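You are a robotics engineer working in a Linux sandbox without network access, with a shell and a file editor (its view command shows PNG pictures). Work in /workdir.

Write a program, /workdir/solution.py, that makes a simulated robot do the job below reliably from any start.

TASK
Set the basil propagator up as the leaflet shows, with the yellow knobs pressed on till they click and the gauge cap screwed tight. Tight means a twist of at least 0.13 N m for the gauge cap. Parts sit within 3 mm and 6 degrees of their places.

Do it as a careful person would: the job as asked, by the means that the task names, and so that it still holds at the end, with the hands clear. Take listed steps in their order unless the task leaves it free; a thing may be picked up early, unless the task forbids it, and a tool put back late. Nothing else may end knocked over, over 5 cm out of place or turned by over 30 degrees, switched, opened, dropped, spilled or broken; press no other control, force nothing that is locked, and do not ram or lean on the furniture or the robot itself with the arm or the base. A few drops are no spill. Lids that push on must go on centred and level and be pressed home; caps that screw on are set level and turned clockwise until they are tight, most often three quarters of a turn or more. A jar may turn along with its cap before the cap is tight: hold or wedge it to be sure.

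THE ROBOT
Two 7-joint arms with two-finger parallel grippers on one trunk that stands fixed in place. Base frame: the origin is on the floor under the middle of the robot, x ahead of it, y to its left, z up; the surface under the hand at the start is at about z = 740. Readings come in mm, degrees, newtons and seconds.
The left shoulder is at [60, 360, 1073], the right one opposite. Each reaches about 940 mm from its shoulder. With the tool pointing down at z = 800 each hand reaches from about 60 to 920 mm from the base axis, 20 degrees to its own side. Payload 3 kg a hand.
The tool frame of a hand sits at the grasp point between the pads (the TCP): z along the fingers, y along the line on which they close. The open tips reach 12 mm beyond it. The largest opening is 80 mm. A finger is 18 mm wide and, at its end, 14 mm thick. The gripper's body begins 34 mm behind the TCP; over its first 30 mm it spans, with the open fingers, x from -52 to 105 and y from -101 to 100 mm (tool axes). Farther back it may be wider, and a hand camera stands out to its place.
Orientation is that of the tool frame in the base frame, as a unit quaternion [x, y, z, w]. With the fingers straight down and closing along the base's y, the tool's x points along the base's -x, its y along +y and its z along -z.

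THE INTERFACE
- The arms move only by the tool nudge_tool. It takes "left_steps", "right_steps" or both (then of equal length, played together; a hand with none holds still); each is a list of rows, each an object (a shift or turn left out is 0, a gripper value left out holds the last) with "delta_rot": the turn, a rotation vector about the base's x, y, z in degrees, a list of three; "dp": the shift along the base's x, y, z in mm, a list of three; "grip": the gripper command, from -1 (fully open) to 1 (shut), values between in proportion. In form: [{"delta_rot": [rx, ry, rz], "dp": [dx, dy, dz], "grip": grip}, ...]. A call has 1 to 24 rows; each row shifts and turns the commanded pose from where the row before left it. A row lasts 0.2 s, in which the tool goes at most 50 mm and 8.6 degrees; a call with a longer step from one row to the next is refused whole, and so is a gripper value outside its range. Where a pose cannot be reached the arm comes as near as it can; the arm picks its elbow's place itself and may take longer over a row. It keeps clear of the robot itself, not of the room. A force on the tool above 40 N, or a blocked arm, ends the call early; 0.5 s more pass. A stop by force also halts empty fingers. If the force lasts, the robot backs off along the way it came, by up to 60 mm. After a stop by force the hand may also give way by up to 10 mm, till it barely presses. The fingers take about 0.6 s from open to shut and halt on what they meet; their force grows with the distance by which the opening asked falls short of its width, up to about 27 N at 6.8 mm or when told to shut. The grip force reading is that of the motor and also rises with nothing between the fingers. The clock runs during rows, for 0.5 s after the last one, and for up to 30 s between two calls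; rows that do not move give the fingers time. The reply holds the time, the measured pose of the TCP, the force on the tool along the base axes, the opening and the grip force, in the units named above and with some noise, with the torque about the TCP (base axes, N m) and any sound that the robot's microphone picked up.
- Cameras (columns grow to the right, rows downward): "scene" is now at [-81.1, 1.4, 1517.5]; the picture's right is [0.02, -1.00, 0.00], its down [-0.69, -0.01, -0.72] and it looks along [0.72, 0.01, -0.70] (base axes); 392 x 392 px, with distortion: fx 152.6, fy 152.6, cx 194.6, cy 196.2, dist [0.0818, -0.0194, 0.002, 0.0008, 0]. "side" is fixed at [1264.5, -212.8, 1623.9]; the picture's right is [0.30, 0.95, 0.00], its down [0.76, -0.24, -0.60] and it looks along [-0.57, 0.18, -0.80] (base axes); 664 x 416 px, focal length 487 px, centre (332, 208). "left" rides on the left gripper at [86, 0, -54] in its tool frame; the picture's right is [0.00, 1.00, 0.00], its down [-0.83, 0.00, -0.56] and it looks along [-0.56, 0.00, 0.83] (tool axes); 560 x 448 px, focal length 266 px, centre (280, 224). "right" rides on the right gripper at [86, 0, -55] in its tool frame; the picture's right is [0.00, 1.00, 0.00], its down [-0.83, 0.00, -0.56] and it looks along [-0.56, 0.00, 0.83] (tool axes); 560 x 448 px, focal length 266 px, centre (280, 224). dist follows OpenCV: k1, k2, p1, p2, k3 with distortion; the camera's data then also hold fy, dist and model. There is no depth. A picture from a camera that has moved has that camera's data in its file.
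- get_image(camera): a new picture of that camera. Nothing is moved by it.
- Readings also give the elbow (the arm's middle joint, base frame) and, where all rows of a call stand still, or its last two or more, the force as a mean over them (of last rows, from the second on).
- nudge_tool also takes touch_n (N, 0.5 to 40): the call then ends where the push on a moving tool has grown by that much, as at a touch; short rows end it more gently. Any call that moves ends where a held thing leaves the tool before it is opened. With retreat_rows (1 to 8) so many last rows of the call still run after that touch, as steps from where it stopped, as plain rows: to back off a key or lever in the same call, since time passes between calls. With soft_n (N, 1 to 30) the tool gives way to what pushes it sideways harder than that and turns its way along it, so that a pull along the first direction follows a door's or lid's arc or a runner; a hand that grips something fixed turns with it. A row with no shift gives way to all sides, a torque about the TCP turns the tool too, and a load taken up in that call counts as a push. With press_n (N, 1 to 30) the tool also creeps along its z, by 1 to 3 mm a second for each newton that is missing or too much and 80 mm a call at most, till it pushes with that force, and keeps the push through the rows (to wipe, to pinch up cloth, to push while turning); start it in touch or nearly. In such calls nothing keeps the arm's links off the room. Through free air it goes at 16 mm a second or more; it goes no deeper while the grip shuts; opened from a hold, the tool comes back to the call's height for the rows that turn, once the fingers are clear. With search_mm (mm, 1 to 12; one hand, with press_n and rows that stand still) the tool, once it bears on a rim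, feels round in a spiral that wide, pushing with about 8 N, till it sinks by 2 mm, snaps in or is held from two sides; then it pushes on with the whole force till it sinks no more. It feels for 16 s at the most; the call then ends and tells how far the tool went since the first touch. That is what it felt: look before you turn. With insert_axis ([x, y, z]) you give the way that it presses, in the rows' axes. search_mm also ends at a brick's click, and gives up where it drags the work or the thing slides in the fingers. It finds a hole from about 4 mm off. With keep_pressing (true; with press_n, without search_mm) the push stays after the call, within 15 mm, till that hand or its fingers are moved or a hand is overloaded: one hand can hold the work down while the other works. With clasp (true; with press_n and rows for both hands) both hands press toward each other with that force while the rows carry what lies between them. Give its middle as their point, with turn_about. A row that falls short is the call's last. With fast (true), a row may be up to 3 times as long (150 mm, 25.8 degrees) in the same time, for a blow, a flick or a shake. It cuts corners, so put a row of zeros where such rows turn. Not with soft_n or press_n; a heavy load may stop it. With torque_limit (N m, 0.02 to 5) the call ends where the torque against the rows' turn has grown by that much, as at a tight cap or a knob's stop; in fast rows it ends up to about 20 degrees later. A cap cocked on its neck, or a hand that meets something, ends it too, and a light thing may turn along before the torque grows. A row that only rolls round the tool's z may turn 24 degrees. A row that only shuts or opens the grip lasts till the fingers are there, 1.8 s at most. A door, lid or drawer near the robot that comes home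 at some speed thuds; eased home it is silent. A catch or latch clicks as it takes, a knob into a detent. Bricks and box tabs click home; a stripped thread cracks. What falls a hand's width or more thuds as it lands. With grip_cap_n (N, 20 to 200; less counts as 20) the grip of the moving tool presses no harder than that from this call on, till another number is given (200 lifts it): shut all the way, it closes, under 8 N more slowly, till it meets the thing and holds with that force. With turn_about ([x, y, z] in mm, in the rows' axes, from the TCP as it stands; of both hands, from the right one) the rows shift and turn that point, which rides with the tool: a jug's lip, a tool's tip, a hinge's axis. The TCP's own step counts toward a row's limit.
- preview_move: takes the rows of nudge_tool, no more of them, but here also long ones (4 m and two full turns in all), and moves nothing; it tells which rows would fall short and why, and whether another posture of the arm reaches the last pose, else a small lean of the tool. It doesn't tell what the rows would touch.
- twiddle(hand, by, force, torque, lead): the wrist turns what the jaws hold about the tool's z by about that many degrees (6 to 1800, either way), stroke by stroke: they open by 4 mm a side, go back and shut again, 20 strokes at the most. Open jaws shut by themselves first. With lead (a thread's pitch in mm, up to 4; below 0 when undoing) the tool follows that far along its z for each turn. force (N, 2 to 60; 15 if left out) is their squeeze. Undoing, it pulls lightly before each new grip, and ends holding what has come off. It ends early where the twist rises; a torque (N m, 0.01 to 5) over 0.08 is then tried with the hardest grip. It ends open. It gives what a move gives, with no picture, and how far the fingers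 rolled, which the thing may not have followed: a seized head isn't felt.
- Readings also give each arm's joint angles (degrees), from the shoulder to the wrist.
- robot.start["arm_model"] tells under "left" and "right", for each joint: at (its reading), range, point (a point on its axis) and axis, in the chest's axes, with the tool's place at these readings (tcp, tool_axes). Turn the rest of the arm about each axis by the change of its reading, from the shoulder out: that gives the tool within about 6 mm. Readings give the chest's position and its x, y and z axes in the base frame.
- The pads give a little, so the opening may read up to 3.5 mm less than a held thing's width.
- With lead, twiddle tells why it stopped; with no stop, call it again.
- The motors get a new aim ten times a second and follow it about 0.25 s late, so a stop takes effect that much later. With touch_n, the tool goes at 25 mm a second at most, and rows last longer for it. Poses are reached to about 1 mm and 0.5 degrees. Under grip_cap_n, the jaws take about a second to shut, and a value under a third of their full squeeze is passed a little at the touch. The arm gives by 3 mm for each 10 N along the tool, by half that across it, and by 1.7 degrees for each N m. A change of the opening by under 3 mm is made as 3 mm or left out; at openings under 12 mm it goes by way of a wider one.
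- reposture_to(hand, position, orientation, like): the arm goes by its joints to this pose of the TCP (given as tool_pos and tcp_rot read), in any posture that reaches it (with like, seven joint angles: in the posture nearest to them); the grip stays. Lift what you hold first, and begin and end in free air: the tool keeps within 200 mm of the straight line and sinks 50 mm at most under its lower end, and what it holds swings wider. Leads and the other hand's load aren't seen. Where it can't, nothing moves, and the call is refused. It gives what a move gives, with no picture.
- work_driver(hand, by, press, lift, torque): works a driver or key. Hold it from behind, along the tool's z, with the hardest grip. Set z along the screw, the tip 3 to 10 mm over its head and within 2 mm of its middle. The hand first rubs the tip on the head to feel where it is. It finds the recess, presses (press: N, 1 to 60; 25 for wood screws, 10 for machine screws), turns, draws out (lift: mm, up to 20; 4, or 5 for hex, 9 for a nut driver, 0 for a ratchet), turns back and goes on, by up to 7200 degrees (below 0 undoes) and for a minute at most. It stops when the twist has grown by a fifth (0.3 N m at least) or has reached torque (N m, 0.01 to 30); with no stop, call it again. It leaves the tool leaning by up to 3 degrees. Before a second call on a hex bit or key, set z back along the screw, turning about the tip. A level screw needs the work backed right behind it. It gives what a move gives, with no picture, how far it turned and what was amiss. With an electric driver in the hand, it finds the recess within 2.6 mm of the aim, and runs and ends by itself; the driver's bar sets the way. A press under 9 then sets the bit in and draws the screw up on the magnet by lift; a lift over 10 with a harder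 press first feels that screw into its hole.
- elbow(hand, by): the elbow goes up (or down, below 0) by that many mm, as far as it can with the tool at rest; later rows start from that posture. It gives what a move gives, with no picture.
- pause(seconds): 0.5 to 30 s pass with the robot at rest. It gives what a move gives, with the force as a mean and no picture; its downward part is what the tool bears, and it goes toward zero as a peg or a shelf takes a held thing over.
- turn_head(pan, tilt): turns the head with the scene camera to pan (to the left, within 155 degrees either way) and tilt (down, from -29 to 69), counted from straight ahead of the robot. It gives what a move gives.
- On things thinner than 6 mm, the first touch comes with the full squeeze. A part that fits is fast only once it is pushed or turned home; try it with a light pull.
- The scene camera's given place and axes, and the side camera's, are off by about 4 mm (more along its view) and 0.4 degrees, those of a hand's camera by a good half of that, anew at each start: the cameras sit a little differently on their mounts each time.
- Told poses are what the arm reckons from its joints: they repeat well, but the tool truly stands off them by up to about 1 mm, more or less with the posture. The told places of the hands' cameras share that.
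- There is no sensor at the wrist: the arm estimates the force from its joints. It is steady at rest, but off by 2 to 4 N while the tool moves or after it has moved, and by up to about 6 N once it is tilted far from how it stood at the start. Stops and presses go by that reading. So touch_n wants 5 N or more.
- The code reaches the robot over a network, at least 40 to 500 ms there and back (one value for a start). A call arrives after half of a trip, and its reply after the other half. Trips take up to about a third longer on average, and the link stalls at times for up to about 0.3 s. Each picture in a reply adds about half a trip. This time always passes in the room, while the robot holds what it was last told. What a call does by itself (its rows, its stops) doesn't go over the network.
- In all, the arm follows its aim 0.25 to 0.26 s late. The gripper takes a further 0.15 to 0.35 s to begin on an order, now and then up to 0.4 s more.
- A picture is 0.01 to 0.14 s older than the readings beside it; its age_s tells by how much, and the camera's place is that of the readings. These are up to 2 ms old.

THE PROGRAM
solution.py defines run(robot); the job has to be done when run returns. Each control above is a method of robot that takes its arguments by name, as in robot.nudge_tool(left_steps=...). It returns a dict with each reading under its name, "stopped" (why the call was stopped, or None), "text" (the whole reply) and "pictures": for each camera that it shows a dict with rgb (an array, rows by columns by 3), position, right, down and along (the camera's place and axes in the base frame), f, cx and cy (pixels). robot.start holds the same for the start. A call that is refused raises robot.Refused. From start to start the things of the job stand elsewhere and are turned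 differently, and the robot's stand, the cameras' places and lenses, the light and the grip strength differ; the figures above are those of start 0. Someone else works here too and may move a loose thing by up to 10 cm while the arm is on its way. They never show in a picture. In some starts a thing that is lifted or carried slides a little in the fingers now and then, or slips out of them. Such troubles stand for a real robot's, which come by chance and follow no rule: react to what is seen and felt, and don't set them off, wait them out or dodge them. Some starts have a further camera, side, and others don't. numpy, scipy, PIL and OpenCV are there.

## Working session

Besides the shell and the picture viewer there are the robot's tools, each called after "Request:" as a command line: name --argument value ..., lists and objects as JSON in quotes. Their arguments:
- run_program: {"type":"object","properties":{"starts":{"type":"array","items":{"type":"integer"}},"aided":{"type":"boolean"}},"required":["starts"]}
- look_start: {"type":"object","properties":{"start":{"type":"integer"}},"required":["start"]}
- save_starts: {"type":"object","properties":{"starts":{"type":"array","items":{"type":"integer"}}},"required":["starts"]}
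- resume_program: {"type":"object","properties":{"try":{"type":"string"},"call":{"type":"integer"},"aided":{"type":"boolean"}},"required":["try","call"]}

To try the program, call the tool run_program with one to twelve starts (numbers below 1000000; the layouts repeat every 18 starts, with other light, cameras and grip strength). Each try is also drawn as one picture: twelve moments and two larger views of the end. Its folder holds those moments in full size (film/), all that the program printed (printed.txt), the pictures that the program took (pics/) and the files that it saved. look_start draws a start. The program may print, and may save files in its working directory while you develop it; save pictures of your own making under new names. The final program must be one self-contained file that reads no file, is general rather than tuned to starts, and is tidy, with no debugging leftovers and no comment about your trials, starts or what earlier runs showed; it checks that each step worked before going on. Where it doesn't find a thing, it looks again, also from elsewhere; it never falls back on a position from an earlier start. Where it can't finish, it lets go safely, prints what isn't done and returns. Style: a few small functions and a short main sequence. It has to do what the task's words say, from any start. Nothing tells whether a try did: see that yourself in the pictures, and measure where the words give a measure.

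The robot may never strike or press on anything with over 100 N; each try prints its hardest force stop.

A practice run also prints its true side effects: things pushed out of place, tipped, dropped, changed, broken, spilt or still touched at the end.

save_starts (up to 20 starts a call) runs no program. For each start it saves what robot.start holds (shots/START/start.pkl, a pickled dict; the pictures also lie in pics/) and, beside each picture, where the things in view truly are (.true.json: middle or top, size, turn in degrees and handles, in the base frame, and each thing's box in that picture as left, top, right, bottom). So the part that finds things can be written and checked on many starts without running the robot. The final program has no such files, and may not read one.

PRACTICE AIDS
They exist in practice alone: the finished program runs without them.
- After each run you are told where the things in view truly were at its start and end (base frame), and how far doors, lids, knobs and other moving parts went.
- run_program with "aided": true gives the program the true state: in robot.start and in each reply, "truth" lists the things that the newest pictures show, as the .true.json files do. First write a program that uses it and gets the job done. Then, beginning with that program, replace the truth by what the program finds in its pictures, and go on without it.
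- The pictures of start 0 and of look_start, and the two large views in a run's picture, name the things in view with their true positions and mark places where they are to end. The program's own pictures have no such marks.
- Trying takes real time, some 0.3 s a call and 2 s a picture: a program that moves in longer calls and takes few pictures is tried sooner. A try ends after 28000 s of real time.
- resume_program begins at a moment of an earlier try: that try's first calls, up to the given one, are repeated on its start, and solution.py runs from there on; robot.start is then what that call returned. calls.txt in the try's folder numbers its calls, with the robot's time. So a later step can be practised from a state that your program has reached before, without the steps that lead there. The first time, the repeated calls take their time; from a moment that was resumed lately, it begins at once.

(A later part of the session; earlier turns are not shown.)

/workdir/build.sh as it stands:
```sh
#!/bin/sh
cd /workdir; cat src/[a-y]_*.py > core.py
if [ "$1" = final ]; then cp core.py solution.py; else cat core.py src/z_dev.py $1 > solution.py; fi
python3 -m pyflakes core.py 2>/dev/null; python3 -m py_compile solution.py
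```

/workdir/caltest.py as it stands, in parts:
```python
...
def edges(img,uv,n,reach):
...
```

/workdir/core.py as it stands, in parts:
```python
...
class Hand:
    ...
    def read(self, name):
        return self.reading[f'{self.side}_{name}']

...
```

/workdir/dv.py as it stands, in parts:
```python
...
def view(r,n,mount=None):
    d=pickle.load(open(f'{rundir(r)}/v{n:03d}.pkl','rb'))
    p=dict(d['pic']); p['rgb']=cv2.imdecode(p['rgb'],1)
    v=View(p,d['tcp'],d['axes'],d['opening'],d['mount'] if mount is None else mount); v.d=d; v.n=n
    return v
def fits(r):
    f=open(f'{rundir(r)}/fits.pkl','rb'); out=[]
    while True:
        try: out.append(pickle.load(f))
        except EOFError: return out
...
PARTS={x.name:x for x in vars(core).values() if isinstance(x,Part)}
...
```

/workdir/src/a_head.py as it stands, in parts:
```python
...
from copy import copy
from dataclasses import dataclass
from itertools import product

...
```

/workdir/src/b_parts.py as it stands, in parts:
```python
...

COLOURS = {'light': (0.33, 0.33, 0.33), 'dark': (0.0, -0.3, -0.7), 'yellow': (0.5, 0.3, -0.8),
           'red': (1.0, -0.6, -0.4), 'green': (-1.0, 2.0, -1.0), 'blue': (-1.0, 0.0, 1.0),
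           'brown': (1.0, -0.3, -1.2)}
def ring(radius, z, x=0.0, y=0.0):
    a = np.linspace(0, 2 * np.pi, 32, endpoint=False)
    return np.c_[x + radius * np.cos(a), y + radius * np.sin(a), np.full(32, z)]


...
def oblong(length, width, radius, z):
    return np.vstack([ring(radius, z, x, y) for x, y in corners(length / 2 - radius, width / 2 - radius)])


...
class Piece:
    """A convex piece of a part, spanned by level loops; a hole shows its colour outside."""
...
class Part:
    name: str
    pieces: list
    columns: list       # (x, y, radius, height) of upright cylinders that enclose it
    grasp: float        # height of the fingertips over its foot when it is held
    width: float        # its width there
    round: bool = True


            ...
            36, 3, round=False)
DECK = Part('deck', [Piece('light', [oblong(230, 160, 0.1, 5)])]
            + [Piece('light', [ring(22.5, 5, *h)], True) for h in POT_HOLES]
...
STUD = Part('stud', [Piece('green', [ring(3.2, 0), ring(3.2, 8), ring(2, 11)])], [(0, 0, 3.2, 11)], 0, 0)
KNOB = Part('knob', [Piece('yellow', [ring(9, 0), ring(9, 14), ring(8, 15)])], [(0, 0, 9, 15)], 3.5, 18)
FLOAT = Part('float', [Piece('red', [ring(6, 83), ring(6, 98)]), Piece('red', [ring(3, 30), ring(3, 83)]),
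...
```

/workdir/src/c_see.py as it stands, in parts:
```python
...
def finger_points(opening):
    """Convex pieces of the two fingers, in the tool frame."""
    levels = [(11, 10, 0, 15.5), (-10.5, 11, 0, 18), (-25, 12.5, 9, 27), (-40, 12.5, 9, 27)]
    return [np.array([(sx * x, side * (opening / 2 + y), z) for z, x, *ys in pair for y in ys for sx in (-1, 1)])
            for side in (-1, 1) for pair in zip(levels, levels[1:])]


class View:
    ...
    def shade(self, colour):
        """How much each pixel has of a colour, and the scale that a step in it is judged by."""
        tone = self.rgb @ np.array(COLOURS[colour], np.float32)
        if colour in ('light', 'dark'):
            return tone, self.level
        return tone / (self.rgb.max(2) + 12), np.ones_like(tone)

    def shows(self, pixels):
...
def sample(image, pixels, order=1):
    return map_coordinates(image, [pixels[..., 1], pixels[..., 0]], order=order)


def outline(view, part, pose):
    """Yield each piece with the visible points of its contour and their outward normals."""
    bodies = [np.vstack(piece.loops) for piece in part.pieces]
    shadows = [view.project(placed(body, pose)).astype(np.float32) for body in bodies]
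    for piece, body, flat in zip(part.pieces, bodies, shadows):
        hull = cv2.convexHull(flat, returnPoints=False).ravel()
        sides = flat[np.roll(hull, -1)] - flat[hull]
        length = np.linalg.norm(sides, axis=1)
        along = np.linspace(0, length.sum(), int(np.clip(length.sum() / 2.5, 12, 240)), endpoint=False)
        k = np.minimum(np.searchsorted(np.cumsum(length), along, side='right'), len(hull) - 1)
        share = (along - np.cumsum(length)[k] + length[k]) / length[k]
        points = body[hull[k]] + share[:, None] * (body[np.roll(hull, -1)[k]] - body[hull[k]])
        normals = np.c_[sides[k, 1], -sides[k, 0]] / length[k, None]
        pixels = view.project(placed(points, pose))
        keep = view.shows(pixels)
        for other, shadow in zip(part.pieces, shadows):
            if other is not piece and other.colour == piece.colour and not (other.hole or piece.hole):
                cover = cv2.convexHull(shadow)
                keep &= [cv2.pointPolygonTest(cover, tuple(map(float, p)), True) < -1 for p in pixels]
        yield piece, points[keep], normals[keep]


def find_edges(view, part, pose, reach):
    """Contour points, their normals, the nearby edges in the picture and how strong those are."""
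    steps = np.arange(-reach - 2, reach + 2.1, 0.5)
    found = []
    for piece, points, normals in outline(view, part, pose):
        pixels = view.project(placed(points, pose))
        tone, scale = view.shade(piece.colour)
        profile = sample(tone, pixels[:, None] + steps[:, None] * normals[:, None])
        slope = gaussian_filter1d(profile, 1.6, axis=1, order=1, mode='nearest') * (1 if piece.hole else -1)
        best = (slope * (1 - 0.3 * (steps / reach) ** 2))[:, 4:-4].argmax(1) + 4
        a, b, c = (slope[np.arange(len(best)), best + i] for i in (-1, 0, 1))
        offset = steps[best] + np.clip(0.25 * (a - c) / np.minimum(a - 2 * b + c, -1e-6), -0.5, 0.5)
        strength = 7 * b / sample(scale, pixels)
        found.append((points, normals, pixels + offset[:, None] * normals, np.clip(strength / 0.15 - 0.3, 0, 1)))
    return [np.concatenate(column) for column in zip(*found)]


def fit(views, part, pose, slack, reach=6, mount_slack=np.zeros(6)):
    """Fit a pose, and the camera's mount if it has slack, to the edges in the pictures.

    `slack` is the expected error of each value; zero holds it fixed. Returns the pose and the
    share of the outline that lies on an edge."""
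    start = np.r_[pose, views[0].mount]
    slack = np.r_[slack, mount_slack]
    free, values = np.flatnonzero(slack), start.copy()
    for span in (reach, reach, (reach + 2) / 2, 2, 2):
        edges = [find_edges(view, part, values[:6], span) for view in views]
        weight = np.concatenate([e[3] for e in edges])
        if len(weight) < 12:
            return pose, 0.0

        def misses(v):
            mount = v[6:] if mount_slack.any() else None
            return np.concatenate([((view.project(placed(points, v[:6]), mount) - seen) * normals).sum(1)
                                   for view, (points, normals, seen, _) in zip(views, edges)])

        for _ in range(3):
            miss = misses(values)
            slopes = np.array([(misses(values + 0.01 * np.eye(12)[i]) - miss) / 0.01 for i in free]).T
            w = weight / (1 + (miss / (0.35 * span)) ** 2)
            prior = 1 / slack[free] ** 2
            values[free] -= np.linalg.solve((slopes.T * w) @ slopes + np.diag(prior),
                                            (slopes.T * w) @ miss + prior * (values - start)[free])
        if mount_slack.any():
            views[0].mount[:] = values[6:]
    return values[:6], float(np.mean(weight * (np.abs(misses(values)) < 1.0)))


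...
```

View /workdir/v/m.png

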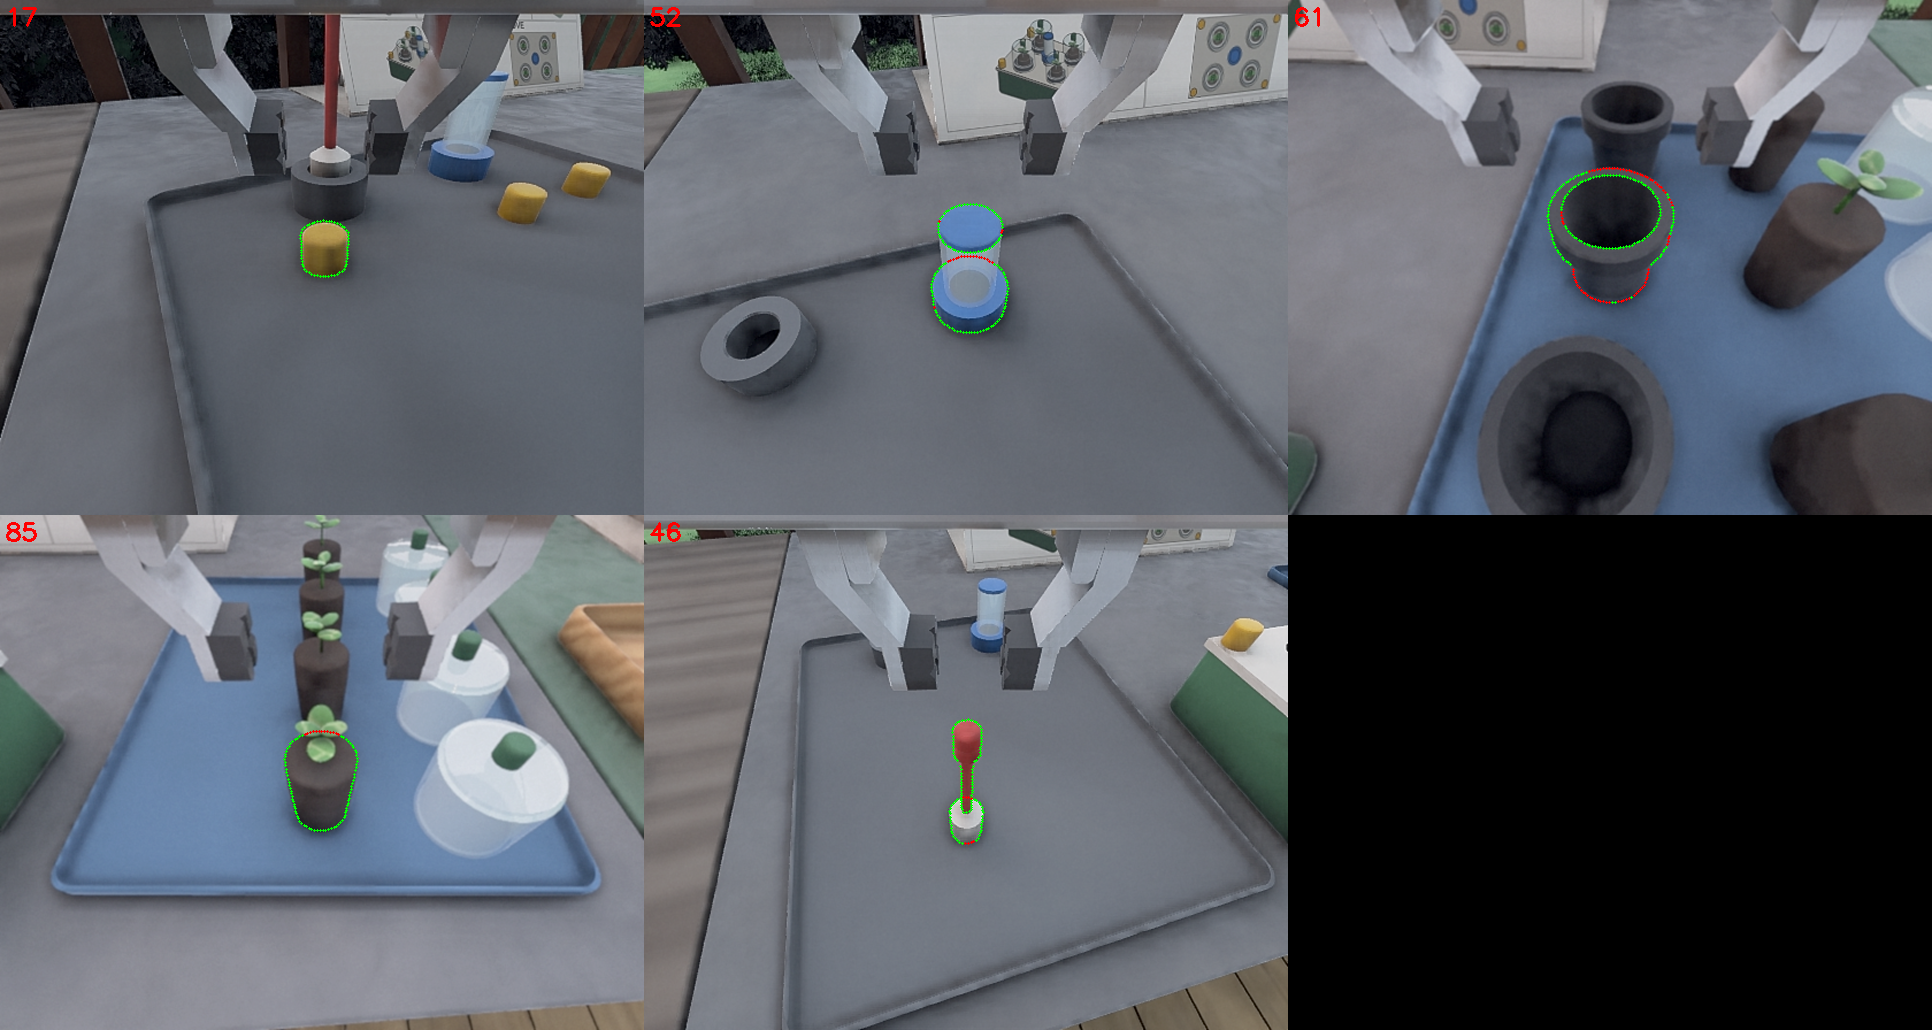

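```bash
cd /workdir && python3 - <<'E'
p='src/c_see.py'; s=open(p).read()
s=s.replace('''        """How much each pixel has of a colour, and the scale that a step in it is judged by."""
        tone = self.rgb @ np.array(COLOURS[colour], np.float32)
        if colour in ('light', 'dark'):
            return tone, self.level
        return tone / (self.rgb.max(2) + 12), np.ones_like(tone)
''','''        return self.rgb @ np.array(COLOURS[colour], np.float32)
''')
s=s.replace('''        tone, scale = view.shade(piece.colour)
        profile = sample(tone, pixels''','''        profile = sample(view.shade(piece.colour), pixels''')
s=s.replace("strength = 7 * b / sample(scale, pixels)","strength = 7 * b / sample(view.level, pixels)")
s=s.replace('''                tone, scale = view.shade(piece.colour)
                plan = plan + cv2.remap(tone / cv2.blur(scale, (41, 41)), pixels''','''                tone = view.shade(piece.colour) / cv2.blur(view.level, (41, 41))
                plan = plan + cv2.remap(tone, pixels''')
s=s.replace("levels = [(11, 10, 0, 15.5), (-10.5, 11, 0, 18),","levels = [(11, 10, -1.5, 15.5), (-10.5, 11, -1.5, 18),")
s=s.replace("yield piece, points[keep], normals[keep]","yield piece, points[keep], normals[keep] * (-1 if piece.hole else 1)")
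s=s.replace("the visible points of its contour and their outward normals","the visible points of its contour and the normals that lead off its colour")
s=s.replace("slope = gaussian_filter1d(profile, 1.6, axis=1, order=1, mode='nearest') * (1 if piece.hole else -1)","slope = -gaussian_filter1d(profile, 1.6, axis=1, order=1, mode='nearest')")
s=s.replace('''    `slack` is the expected error of each value; zero holds it fixed. Returns the pose and the
    share of the outline that lies on an edge."""
    start = np.r_[pose, views[0].mount]
    slack = np.r_[slack, mount_slack]''','''    `slack` is the expected error of each value; zero holds it fixed. A last value takes up the
    bleeding of edges. Returns the pose and the share of the outline that lies on an edge."""
    start = np.r_[pose, views[0].mount, 0.0]
    slack = np.r_[slack, mount_slack, 0.3]''')
s=s.replace("mount = v[6:] if mount_slack.any() else None","mount = v[6:12] if mount_slack.any() else None")
s=s.replace("for view, (points, normals, seen, _) in zip(views, edges)])","for view, (points, normals, seen, _) in zip(views, edges)]) + v[12]")
s=s.replace("np.eye(12)[i]","np.eye(13)[i]").replace("views[0].mount[:] = values[6:]","views[0].mount[:] = values[6:12]")
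open(p,'w').write(s)
p='src/b_parts.py'; s=open(p).read()
s=s.replace("'dark': (0.0, -0.3, -0.7)","'dark': (0.5, -0.2, -1.0)")
open(p,'w').write(s)
E
./build.sh; python3 sh2.py
```

```text
knob [8.91, 14.68, 0.98] [100. 100. 100. 100. 100. 100.  98.  99. 100.  99.] [[785.2, 274.2, 744.0], [776.0, 165.4, 744.0], [777.8, 106.1, 744.0], [700.4, -198.7, 805.0], [563.2, -198.1, 805.0], [698.5, 8.7, 805.0], [772.9, 216.0, 744.0], [775.3, 156.0, 744.0], [804.9, 355.6, 744.0], [848.0, 362.1, 744.0]]
cap [18.86, 15.16, 12.83, 54.55, 56.98] [94.] [[835.1, 147.8, 744.0]]
pot [25.09, 33.77, 1.13, 18.76, 19.59, 19.71] [78. 92. 91. 77.] [[780.8, -317.7, 744.0], [702.9, -313.1, 744.0], [624.8, -308.6, 744.0], [858.6, -323.2, 744.0]]
seed [15.73, 17.37, 48.43] [87. 87. 82. 80.] [[621.7, -390.3, 744.0], [699.8, -395.1, 744.0], [777.6, -399.6, 744.0], [855.6, -404.4, 744.0]]
flo [5.88, 81.92, 96.15, 2.91, 29.67, 9.92, 25.1] [95.] [[632.3, 221.5, 744.0]]
```

```bash
cd /workdir && python3 - <<'E'
p='src/b_parts.py'; s=open(p).read()
s=s.replace("[Piece('light', [oblong(230, 160, 0.1, 5)])]","[Piece('light', [oblong(230, 160, 0.1, 5), oblong(230, 160, 0.1, 0)])]")
i=s.index("KNOB = Part(")
s=s[:i]+'''KNOB = Part('knob', [Piece('yellow', [ring(9, 0), ring(9, 13.7), ring(8, 14.7)])], [(0, 0, 9, 15)], 3.5, 18)
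FLOAT = Part('float', [Piece('red', [ring(6, 82.5), ring(6, 96), ring(5, 97.5)]), Piece('red', [ring(3, 30), ring(3, 82.5)]),
                       Piece('light', [ring(10, 0), ring(10, 25.5), ring(3, 30)])], [(0, 0, 10, 30), (0, 0, 6, 98)], 86.5, 12)
FLOAT_HEAD = Part('float', FLOAT.pieces[:1], FLOAT.columns, 0, 0)
HOLDER = Part('holder', [], [(0, 0, 20, 18)], 0, 0)
CAP = Part('gauge cap', [Piece('blue', [ring(19, 0), ring(19, 15)]), Piece('blue', [ring(12.9, 54.6), ring(12.9, 57)])],
           [(0, 0, 19, 15), (0, 0, 13, 58)], 35, 26)
POT = Part('pot', [Piece('dark', [ring(25.1, 33.7), ring(25.1, 44), ring(24, 45)]), Piece('light', [ring(19.7, 45)], True),
                   Piece('dark', [ring(18.8, 0), ring(20, 33.7)])], [(0, 0, 25.5, 45)], 34.5, 51, squeeze=4)
POT_RIM = Part('pot', POT.pieces[:2], POT.columns, 0, 0)
SEEDLING = Part('seedling', [Piece('brown', [ring(15.5, 0), ring(17.1, 48.5)])], [(0, 0, 17, 73)], 39.5, 34, squeeze=4.5)
DOME = Part('dome', [Piece('light', [ring(7, 52), ring(7, 63), ring(6, 64)], True),
                     Piece('light', [ring(29.5, 0), ring(29.5, 47), ring(27, 51)])], [(0, 0, 30, 52), (0, 0, 7, 64)], 53.5, 14)


def squashed(part, width):
    """The part as it looks when the fingers press it to a width along its y."""
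    scale = [1, min(1.0, (width + 0.5) / part.width) if part.squeeze < part.width else 1, 1]
    return replace(part, pieces=[replace(piece, loops=[loop * scale for loop in piece.loops]) for piece in part.pieces])


'''
s=s.replace("    round: bool = True\n","    squeeze: float = 80.0   # by how much the fingers may close on it\n    round: bool = True\n")
open(p,'w').write(s)
p='src/a_head.py'; s=open(p).read()
s=s.replace("import dataclass\n","import dataclass, replace\n")
open(p,'w').write(s)
E
./build.sh; sed -i "s/^PARTS=.*/PARTS={x.name:x for k,x in list(vars(core).items())[::-1] if isinstance(x,Part)}; PARTS['pot rim']=POT_RIM/" dv.py; python3 - <<'E'
from dv import *
F=fits('012')
def show(name,groups,slack,z=None,reach=6):
    for g in groups:
        f=[f for f in F if f[1]==name and g[-1] in f[0]][0]; q=f[2].copy()
        if z: q[2]=z
        p,m=fit([view('012',n,f[5]) for n in g],PARTS[name],q,slack,reach); print(name,g,p,round(m,2),'| before',f[3][:3])
show('deck',[(19,),(25,),(31,),(33,),(42,),(44,),(48,),(54,)],[3,3,.5,1.5,0,0],800,10)
show('knob',[(16,17),(22,23),(28,29),(39,40)],[3,3,3,0,0,0],744)
show('knob',[(18,),(24,),(30,),(41,)],[2,2,0,0,0,0])
show('pot',[(60,61),(66,67),(72,73),(78,79)],[3,3,3,0,0,0],744)
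show('seedling',[(84,85),(90,91),(96,97)],[3,3,3,0,0,0],744)
show('float',[(34,35),(45,46)],[3,3,3,0,0,0],747)
show('gauge cap',[(51,52)],[3,3,3,0,0,0],744)
E
```

```text
deck (19,) [631.7 -96.3 800.   90.5   0.   -0. ] 0.95 | before [631.7 -96.2 800.2]
deck (25,) [630.6 -95.  800.5  90.7   0.   -0. ] 0.9 | before [631.  -95.  800.3]
deck (31,) [631.5 -94.4 799.8  90.5   0.   -0. ] 0.92 | before [631.5 -94.5 799.8]
deck (33,) [631.2 -94.1 799.9  90.8   0.   -0. ] 0.89 | before [631.2 -94.2 799.8]
deck (42,) [629.9 -93.5 800.   90.8   0.   -0. ] 0.79 | before [628.9 -88.8 801.2]
deck (44,) [631.1 -95.1 800.5  90.6   0.   -0. ] 0.88 | before [630.3 -91.1 801.7]
deck (48,) [632.  -95.7 799.9  90.7   0.   -0. ] 0.82 | before [631.9 -95.7 800.1]
deck (54,) [631.7 -95.5 800.   90.6   0.   -0. ] 0.77 | before [631.7 -95.5 800. ]
knob (16, 17) [786.  273.9 743.3   0.    0.    0. ] 1.0 | before [786.2 273.8 742.9]
knob (22, 23) [776.7 165.7 742.9   0.    0.    0. ] 1.0 | before [776.9 165.8 742.4]
knob (28, 29) [779.1 105.9 742.3   0.    0.    0. ] 1.0 | before [779.2 105.9 742. ]
knob (39, 40) [909.4 257.6 739.3   0.    0.    0. ] 1.0 | before [909.7 257.4 738.8]
knob (18,) [786.3 273.9 742.9   0.    0.    0. ] 1.0 | before [785.9 274.  742.9]
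knob (24,) [777.3 165.4 742.4   0.    0.    0. ] 1.0 | before [777.1 165.3 742.4]
knob (30,) [779.2 106.1 742.    0.    0.    0. ] 1.0 | before [779.  106.2 742. ]
knob (41,) [911.5 257.8 738.8   0.    0.    0. ] 0.81 | before [911.5 258.9 738.8]
pot (60, 61) [ 780.9 -317.6  743.9    0.     0.     0. ] 0.79 | before [ 780.9 -317.8  743.7]
pot (66, 67) [ 703.3 -313.1  743.6    0.     0.     0. ] 0.95 | before [ 704.  -313.4  741.9]
pot (72, 73) [ 624.9 -308.6  743.8    0.     0.     0. ] 0.91 | before [ 625.7 -308.5  742.2]
pot (78, 79) [ 858.8 -323.   743.7    0.     0.     0. ] 0.78 | before [ 859.6 -322.4  742.1]
seedling (84, 85) [ 621.4 -390.3  744.5    0.     0.     0. ] 0.87 | before [ 621.4 -390.3  741.6]
seedling (90, 91) [ 698.9 -395.1  745.5    0.     0.     0. ] 0.87 | before [ 699.  -395.1  742.2]
seedling (96, 97) [ 776.9 -399.6  745.2    0.     0.     0. ] 0.83 | before [ 776.8 -399.6  742.7]
float (34, 35) [831.2 247.8 746.8   0.    0.    0. ] 0.81 | before [832.5 247.6 743.8]
float (45, 46) [632.7 221.5 743.9  -5.2   0.   -0.3] 0.96 | before [633.8 221.2 740.9]
gauge cap (51, 52) [835.4 147.7 743.6   0.    0.    0. ] 0.94 | before [836.2 147.4 741. ]
```

```bash
cd /workdir; ls; wc -l src/*; cat build.sh; cat src/a_head.py src/b_parts.py
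```

```text
__pycache__
build.sh
caltest.py
core.py
dv.py
lg.sh
lib0.py
meas.py
mont.py
pics
runs
sh2.py
shape.py
shots
solution.py
src
start0
summ.py
tp.py
tv.py
v
   55 src/a_head.py
   76 src/b_parts.py
  162 src/c_see.py
  204 src/d_hand.py
  174 src/e_job.py
   83 src/f_steps.py
   61 src/z_dev.py
  815 total
#!/bin/sh
cd /workdir; cat src/[a-y]_*.py > core.py
if [ "$1" = final ]; then cp core.py solution.py; else cat core.py src/z_dev.py $1 > solution.py; fi
python3 -m pyflakes core.py 2>/dev/null; python3 -m py_compile solution.py
"""Assemble the basil propagator in the order of its leaflet.

The right hand slides the tank to where both arms reach it. The left hand fits the deck, the
four knobs, the float and the gauge cap; the right hand fits the pots, seedlings and domes.
Parts are found by fitting their outlines to the pictures of the hand cameras.
Units are mm, degrees and newtons. A pose is (x, y, z, yaw, tip about x, tip about y).
"""
from copy import copy
from dataclasses import dataclass, replace
from itertools import product

import cv2
import numpy as np
from scipy.ndimage import gaussian_filter1d, map_coordinates
from scipy.spatial.transform import Rotation

TABLE, TRAY, RIM, DECK_TOP = 740.0, 744.0, 800.0, 805.0
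UP = np.array([0.0, 0.0, 1.0])


class Trouble(Exception):
    """A step that could not be done."""


def turn(x=0.0, y=0.0, z=0.0):
    return Rotation.from_rotvec([x, y, z], degrees=True).as_matrix()


def pose_at(x, y, z, yaw=0.0):
    return np.array([x, y, z, yaw, 0.0, 0.0])


def axes_of(pose):
    return turn(pose[4], pose[5]) @ turn(z=pose[3])


def pose_of(position, axes):
    tips = np.degrees([-axes[1, 2], axes[0, 2]])
    level = turn(*tips).T @ axes
    return np.r_[position, np.degrees(np.arctan2(level[1, 0], level[0, 0])), tips]


def placed(points, pose):
    """Points of a part, given from the middle of its foot, in the base frame."""
    return np.asarray(points) @ axes_of(pose).T + pose[:3]


def apart(a, b):
    return float(np.hypot(a[0] - b[0], a[1] - b[1]))


def wrap(angle, period=360.0):
    return (angle + period / 2) % period - period / 2


# ---------------------------------------------------------------- the parts

COLOURS = {'light': (0.33, 0.33, 0.33), 'dark': (0.5, -0.2, -1.0), 'yellow': (0.5, 0.3, -0.8),
           'red': (1.0, -0.6, -0.4), 'green': (-1.0, 2.0, -1.0), 'blue': (-1.0, 0.0, 1.0),
           'brown': (1.0, -0.3, -1.2)}


def ring(radius, z, x=0.0, y=0.0):
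    a = np.linspace(0, 2 * np.pi, 32, endpoint=False)
    return np.c_[x + radius * np.cos(a), y + radius * np.sin(a), np.full(32, z)]


def corners(x, y):
    return [(x, y), (x, -y), (-x, -y), (-x, y)]


def oblong(length, width, radius, z):
    return np.vstack([ring(radius, z, x, y) for x, y in corners(length / 2 - radius, width / 2 - radius)])


@dataclass
class Piece:
    """A convex piece of a part, spanned by level loops; a hole shows its colour outside."""
    colour: str
    loops: list
    hole: bool = False


@dataclass(eq=False)
class Part:
    name: str
    pieces: list
    columns: list       # (x, y, radius, height) of upright cylinders that enclose it
    grasp: float        # height of the fingertips over its foot when it is held
    width: float        # its width there
    squeeze: float = 80.0   # by how much the fingers may close on it
    round: bool = True


@dataclass(eq=False)
class Thing:
    part: Part
    pose: np.ndarray


STUDS, POT_HOLES = corners(103, 68), corners(53, 41)
TANK = Part('tank', [Piece('green', [oblong(228, 158, 14, 60), oblong(227, 157, 14, 4)])]
            + [Piece('green', [ring(3.2, 60, *s), ring(3.2, 73, *s), ring(2, 76, *s)]) for s in STUDS],
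            [(x, y, 16, 65) for x in range(-100, 101, 25) for y in range(-66, 67, 22) if abs(x) > 90 or abs(y) > 60],
            36, 3, round=False)
DECK = Part('deck', [Piece('light', [oblong(230, 160, 0.1, 5), oblong(230, 160, 0.1, 0)])]
            + [Piece('light', [ring(22.5, 5, *h)], True) for h in POT_HOLES]
            + [Piece('light', [ring(4.2, 5, *s)], True) for s in STUDS],
            [(0, 0, 14.5, 28)], 8, 30, round=False)
STUD = Part('stud', [Piece('green', [ring(3.2, 0), ring(3.2, 8), ring(2, 11)])], [(0, 0, 3.2, 11)], 0, 0)
KNOB = Part('knob', [Piece('yellow', [ring(9, 0), ring(9, 13.7), ring(8, 14.7)])], [(0, 0, 9, 15)], 3.5, 18)
FLOAT = Part('float', [Piece('red', [ring(6, 82.5), ring(6, 96), ring(5, 97.5)]), Piece('red', [ring(3, 30), ring(3, 82.5)]),
                       Piece('light', [ring(10, 0), ring(10, 25.5), ring(3, 30)])], [(0, 0, 10, 30), (0, 0, 6, 98)], 86.5, 12)
FLOAT_HEAD = Part('float', FLOAT.pieces[:1], FLOAT.columns, 0, 0)
HOLDER = Part('holder', [], [(0, 0, 20, 18)], 0, 0)
CAP = Part('gauge cap', [Piece('blue', [ring(19, 0), ring(19, 15)]), Piece('blue', [ring(12.9, 54.6), ring(12.9, 57)])],
           [(0, 0, 19, 15), (0, 0, 13, 58)], 35, 26)
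POT = Part('pot', [Piece('dark', [ring(25.1, 33.7), ring(25.1, 44), ring(24, 45)]), Piece('light', [ring(19.7, 45)], True),
                   Piece('dark', [ring(18.8, 0), ring(20, 33.7)])], [(0, 0, 25.5, 45)], 34.5, 51, squeeze=4)
POT_RIM = Part('pot', POT.pieces[:2], POT.columns, 0, 0)
SEEDLING = Part('seedling', [Piece('brown', [ring(15.5, 0), ring(17.1, 48.5)])], [(0, 0, 17, 73)], 39.5, 34, squeeze=4.5)
DOME = Part('dome', [Piece('light', [ring(7, 52), ring(7, 63), ring(6, 64)], True),
                     Piece('light', [ring(29.5, 0), ring(29.5, 47), ring(27, 51)])], [(0, 0, 30, 52), (0, 0, 7, 64)], 53.5, 14)


def squashed(part, width):
    """The part as it looks when the fingers press it to a width along its y."""
    scale = [1, min(1.0, (width + 0.5) / part.width) if part.squeeze < part.width else 1, 1]
    return replace(part, pieces=[replace(piece, loops=[loop * scale for loop in piece.loops]) for piece in part.pieces])
```

```bash
cd /workdir; cat src/c_see.py
```

```text
# ---------------------------------------------------------------- seeing

def finger_points(opening):
    """Convex pieces of the two fingers, in the tool frame."""
    levels = [(11, 10, -1.5, 15.5), (-10.5, 11, -1.5, 18), (-25, 12.5, 9, 27), (-40, 12.5, 9, 27)]
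    return [np.array([(sx * x, side * (opening / 2 + y), z) for z, x, *ys in pair for y in ys for sx in (-1, 1)])
            for side in (-1, 1) for pair in zip(levels, levels[1:])]


class View:
    """A picture of a hand camera. `mount` is the camera's offset from its told place."""

    def __init__(self, picture, tcp, axes, opening, mount):
        self.picture, self.mount = picture, mount
        rgb = picture['rgb'].astype(np.float32) + 8
        tint = rgb[::4, ::4].reshape(-1, 3) / rgb[::4, ::4].reshape(-1, 3).mean(1, keepdims=True)
        self.rgb = rgb / np.median(tint[np.ptp(tint, axis=1) <= np.quantile(np.ptp(tint, axis=1), 0.4)], axis=0)
        self.level = cv2.GaussianBlur(self.rgb.max(2), (0, 0), 3)
        u, _, vt = np.linalg.svd(np.array([picture[k] for k in ('right', 'down', 'along')]).T)
        self.axes = u @ vt
        self.clear = np.pad(np.ones(np.subtract(self.level.shape, 6), np.uint8), 3)
        self.cover([piece @ axes.T + tcp for piece in finger_points(opening)])

    def cover(self, bodies):
        hidden = np.zeros_like(self.clear)
        for body in bodies:
            cv2.fillConvexPoly(hidden, cv2.convexHull(self.project(body).round().astype(np.int32)), 1)
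        self.clear = self.clear * (1 - cv2.dilate(hidden, np.ones((5, 5), np.uint8)))

    def without(self, things):
        """The same view, blind where these things stand."""
        view = copy(self)
        view.cover([placed(np.vstack([ring(radius + 1, 0, x, y), ring(radius + 1, height, x, y)]), thing.pose)
                    for thing in things for x, y, radius, height in thing.part.columns])
        return view

    def project(self, points, mount=None):
        mount = self.mount if mount is None else mount
        p = self.picture
        q = ((points - p['position']) @ self.axes - mount[:3]) @ turn(*mount[3:])
        q = q[..., :2] / np.maximum(q[..., 2:], 5.0)
        return q * p['f'] + [p['cx'] - 0.5, p['cy'] - 0.5]

    def shade(self, colour):
        return self.rgb @ np.array(COLOURS[colour], np.float32)

    def shows(self, pixels):
        return sample(self.clear, pixels, 0) > 0


def sample(image, pixels, order=1):
    return map_coordinates(image, [pixels[..., 1], pixels[..., 0]], order=order)


def outline(view, part, pose):
    """Yield each piece with the visible points of its contour and the normals that lead off its colour."""
    bodies = [np.vstack(piece.loops) for piece in part.pieces]
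    shadows = [view.project(placed(body, pose)).astype(np.float32) for body in bodies]
    for piece, body, flat in zip(part.pieces, bodies, shadows):
        hull = cv2.convexHull(flat, returnPoints=False).ravel()
        sides = flat[np.roll(hull, -1)] - flat[hull]
        length = np.linalg.norm(sides, axis=1)
        along = np.linspace(0, length.sum(), int(np.clip(length.sum() / 2.5, 12, 240)), endpoint=False)
        k = np.minimum(np.searchsorted(np.cumsum(length), along, side='right'), len(hull) - 1)
        share = (along - np.cumsum(length)[k] + length[k]) / length[k]
        points = body[hull[k]] + share[:, None] * (body[np.roll(hull, -1)[k]] - body[hull[k]])
        normals = np.c_[sides[k, 1], -sides[k, 0]] / length[k, None]
        pixels = view.project(placed(points, pose))
        keep = view.shows(pixels)
        for other, shadow in zip(part.pieces, shadows):
            if other is not piece and other.colour == piece.colour and not (other.hole or piece.hole):
                cover = cv2.convexHull(shadow)
                keep &= [cv2.pointPolygonTest(cover, tuple(map(float, p)), True) < -1 for p in pixels]
        yield piece, points[keep], normals[keep] * (-1 if piece.hole else 1)


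def find_edges(view, part, pose, reach):
    """Contour points, their normals, the nearby edges in the picture and how strong those are."""
    steps = np.arange(-reach - 2, reach + 2.1, 0.5)
    found = []
    for piece, points, normals in outline(view, part, pose):
        pixels = view.project(placed(points, pose))
        profile = sample(view.shade(piece.colour), pixels[:, None] + steps[:, None] * normals[:, None])
        slope = -gaussian_filter1d(profile, 1.6, axis=1, order=1, mode='nearest')
        best = (slope * (1 - 0.3 * (steps / reach) ** 2))[:, 4:-4].argmax(1) + 4
        a, b, c = (slope[np.arange(len(best)), best + i] for i in (-1, 0, 1))
        offset = steps[best] + np.clip(0.25 * (a - c) / np.minimum(a - 2 * b + c, -1e-6), -0.5, 0.5)
        strength = 7 * b / sample(view.level, pixels)
        found.append((points, normals, pixels + offset[:, None] * normals, np.clip(strength / 0.15 - 0.3, 0, 1)))
    return [np.concatenate(column) for column in zip(*found)]


def fit(views, part, pose, slack, reach=6, mount_slack=np.zeros(6)):
    """Fit a pose, and the camera's mount if it has slack, to the edges in the pictures.

    `slack` is the expected error of each value; zero holds it fixed. A last value takes up the
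    bleeding of edges. Returns the pose and the share of the outline that lies on an edge."""
    start = np.r_[pose, views[0].mount, 0.0]
    slack = np.r_[slack, mount_slack, 0.3]
    free, values = np.flatnonzero(slack), start.copy()
    for span in (reach, reach, (reach + 2) / 2, 2, 2):
        edges = [find_edges(view, part, values[:6], span) for view in views]
        weight = np.concatenate([e[3] for e in edges])
        if len(weight) < 12:
            return pose, 0.0

        def misses(v):
            mount = v[6:12] if mount_slack.any() else None
            return np.concatenate([((view.project(placed(points, v[:6]), mount) - seen) * normals).sum(1)
                                   for view, (points, normals, seen, _) in zip(views, edges)]) + v[12]

        for _ in range(3):
            miss = misses(values)
            slopes = np.array([(misses(values + 0.01 * np.eye(13)[i]) - miss) / 0.01 for i in free]).T
            w = weight / (1 + (miss / (0.35 * span)) ** 2)
            prior = 1 / slack[free] ** 2
            values[free] -= np.linalg.solve((slopes.T * w) @ slopes + np.diag(prior),
                                            (slopes.T * w) @ miss + prior * (values - start)[free])
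        if mount_slack.any():
            views[0].mount[:] = values[6:12]
    return values[:6], float(np.mean(weight * (np.abs(misses(values)) < 1.0)))


def candidates(views, part, z, area, count):
    """The likeliest poses of an upright part in an area, by a filter matched to its loops."""
    cell = 2.0 if part.round else 3.0
    size = int(max(np.abs(np.vstack(part.pieces[0].loops)[:, :2]).max() * 1.3 + 8, 40) / cell)
    xs, ys = (np.arange(low - size * cell, high + size * cell, cell) for low, high in (area[:2], area[2:]))
    grid = np.stack(np.meshgrid(xs, ys, [0.0]), -1)[:, :, 0]
    yaws = [0] if part.round else range(0, 180, 5)
    score = np.zeros((len(yaws), len(ys), len(xs)), np.float32)
    for piece in part.pieces if part.round else part.pieces[:1]:
        for loop in piece.loops[:2]:
            plan = 0
            for view in views:
                pixels = view.project(grid + (z + loop[0, 2]) * UP).astype(np.float32)
                tone = view.shade(piece.colour) / cv2.blur(view.level, (41, 41))
                plan = plan + cv2.remap(tone, pixels, None, cv2.INTER_LINEAR, borderMode=cv2.BORDER_REPLICATE)
            for i, yaw in enumerate(yaws):
                disc = np.zeros((2 * size + 1,) * 2, np.float32)
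                shape = cv2.convexHull(np.int32(((loop @ turn(z=yaw).T)[:, :2] / cell + size) * 16))
                cv2.fillConvexPoly(disc, shape, 1.0, shift=4)
                kernel = cv2.GaussianBlur(disc, (0, 0), 0.7) - cv2.GaussianBlur(disc, (0, 0), 2.5)
                score[i] += cv2.filter2D(plan, -1, kernel / np.abs(kernel).sum()) * (-1 if piece.hole else 1)
    best = score.max(0)
    peaks = best >= cv2.dilate(best, np.ones((7, 7), np.uint8))
    peaks[:size] = peaks[-size:] = peaks[:, :size] = peaks[:, -size:] = False
    spots = sorted(zip(*np.nonzero(peaks)), key=lambda spot: -best[spot])[:count]
    return [pose_at(xs[c], ys[r], z, yaws[score[:, r, c].argmax()]) for r, c in spots]


def detect(views, part, z, area, count=1):
    """Up to `count` upright parts in an area (x from, x to, y from, y to), best match first."""
    slack = [5, 5, 0, 0 if part.round else 3, 0, 0]
    fits = [fit(views, part, pose, slack, 4 if part.round else 8) for pose in candidates(views, part, z, area, count + 4)]
    found = []
    for pose, match in sorted(fits, key=lambda f: -f[1]):
        if all(apart(pose, other[0]) > 15 for other in found):
            found.append((pose, match))
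    return found
```

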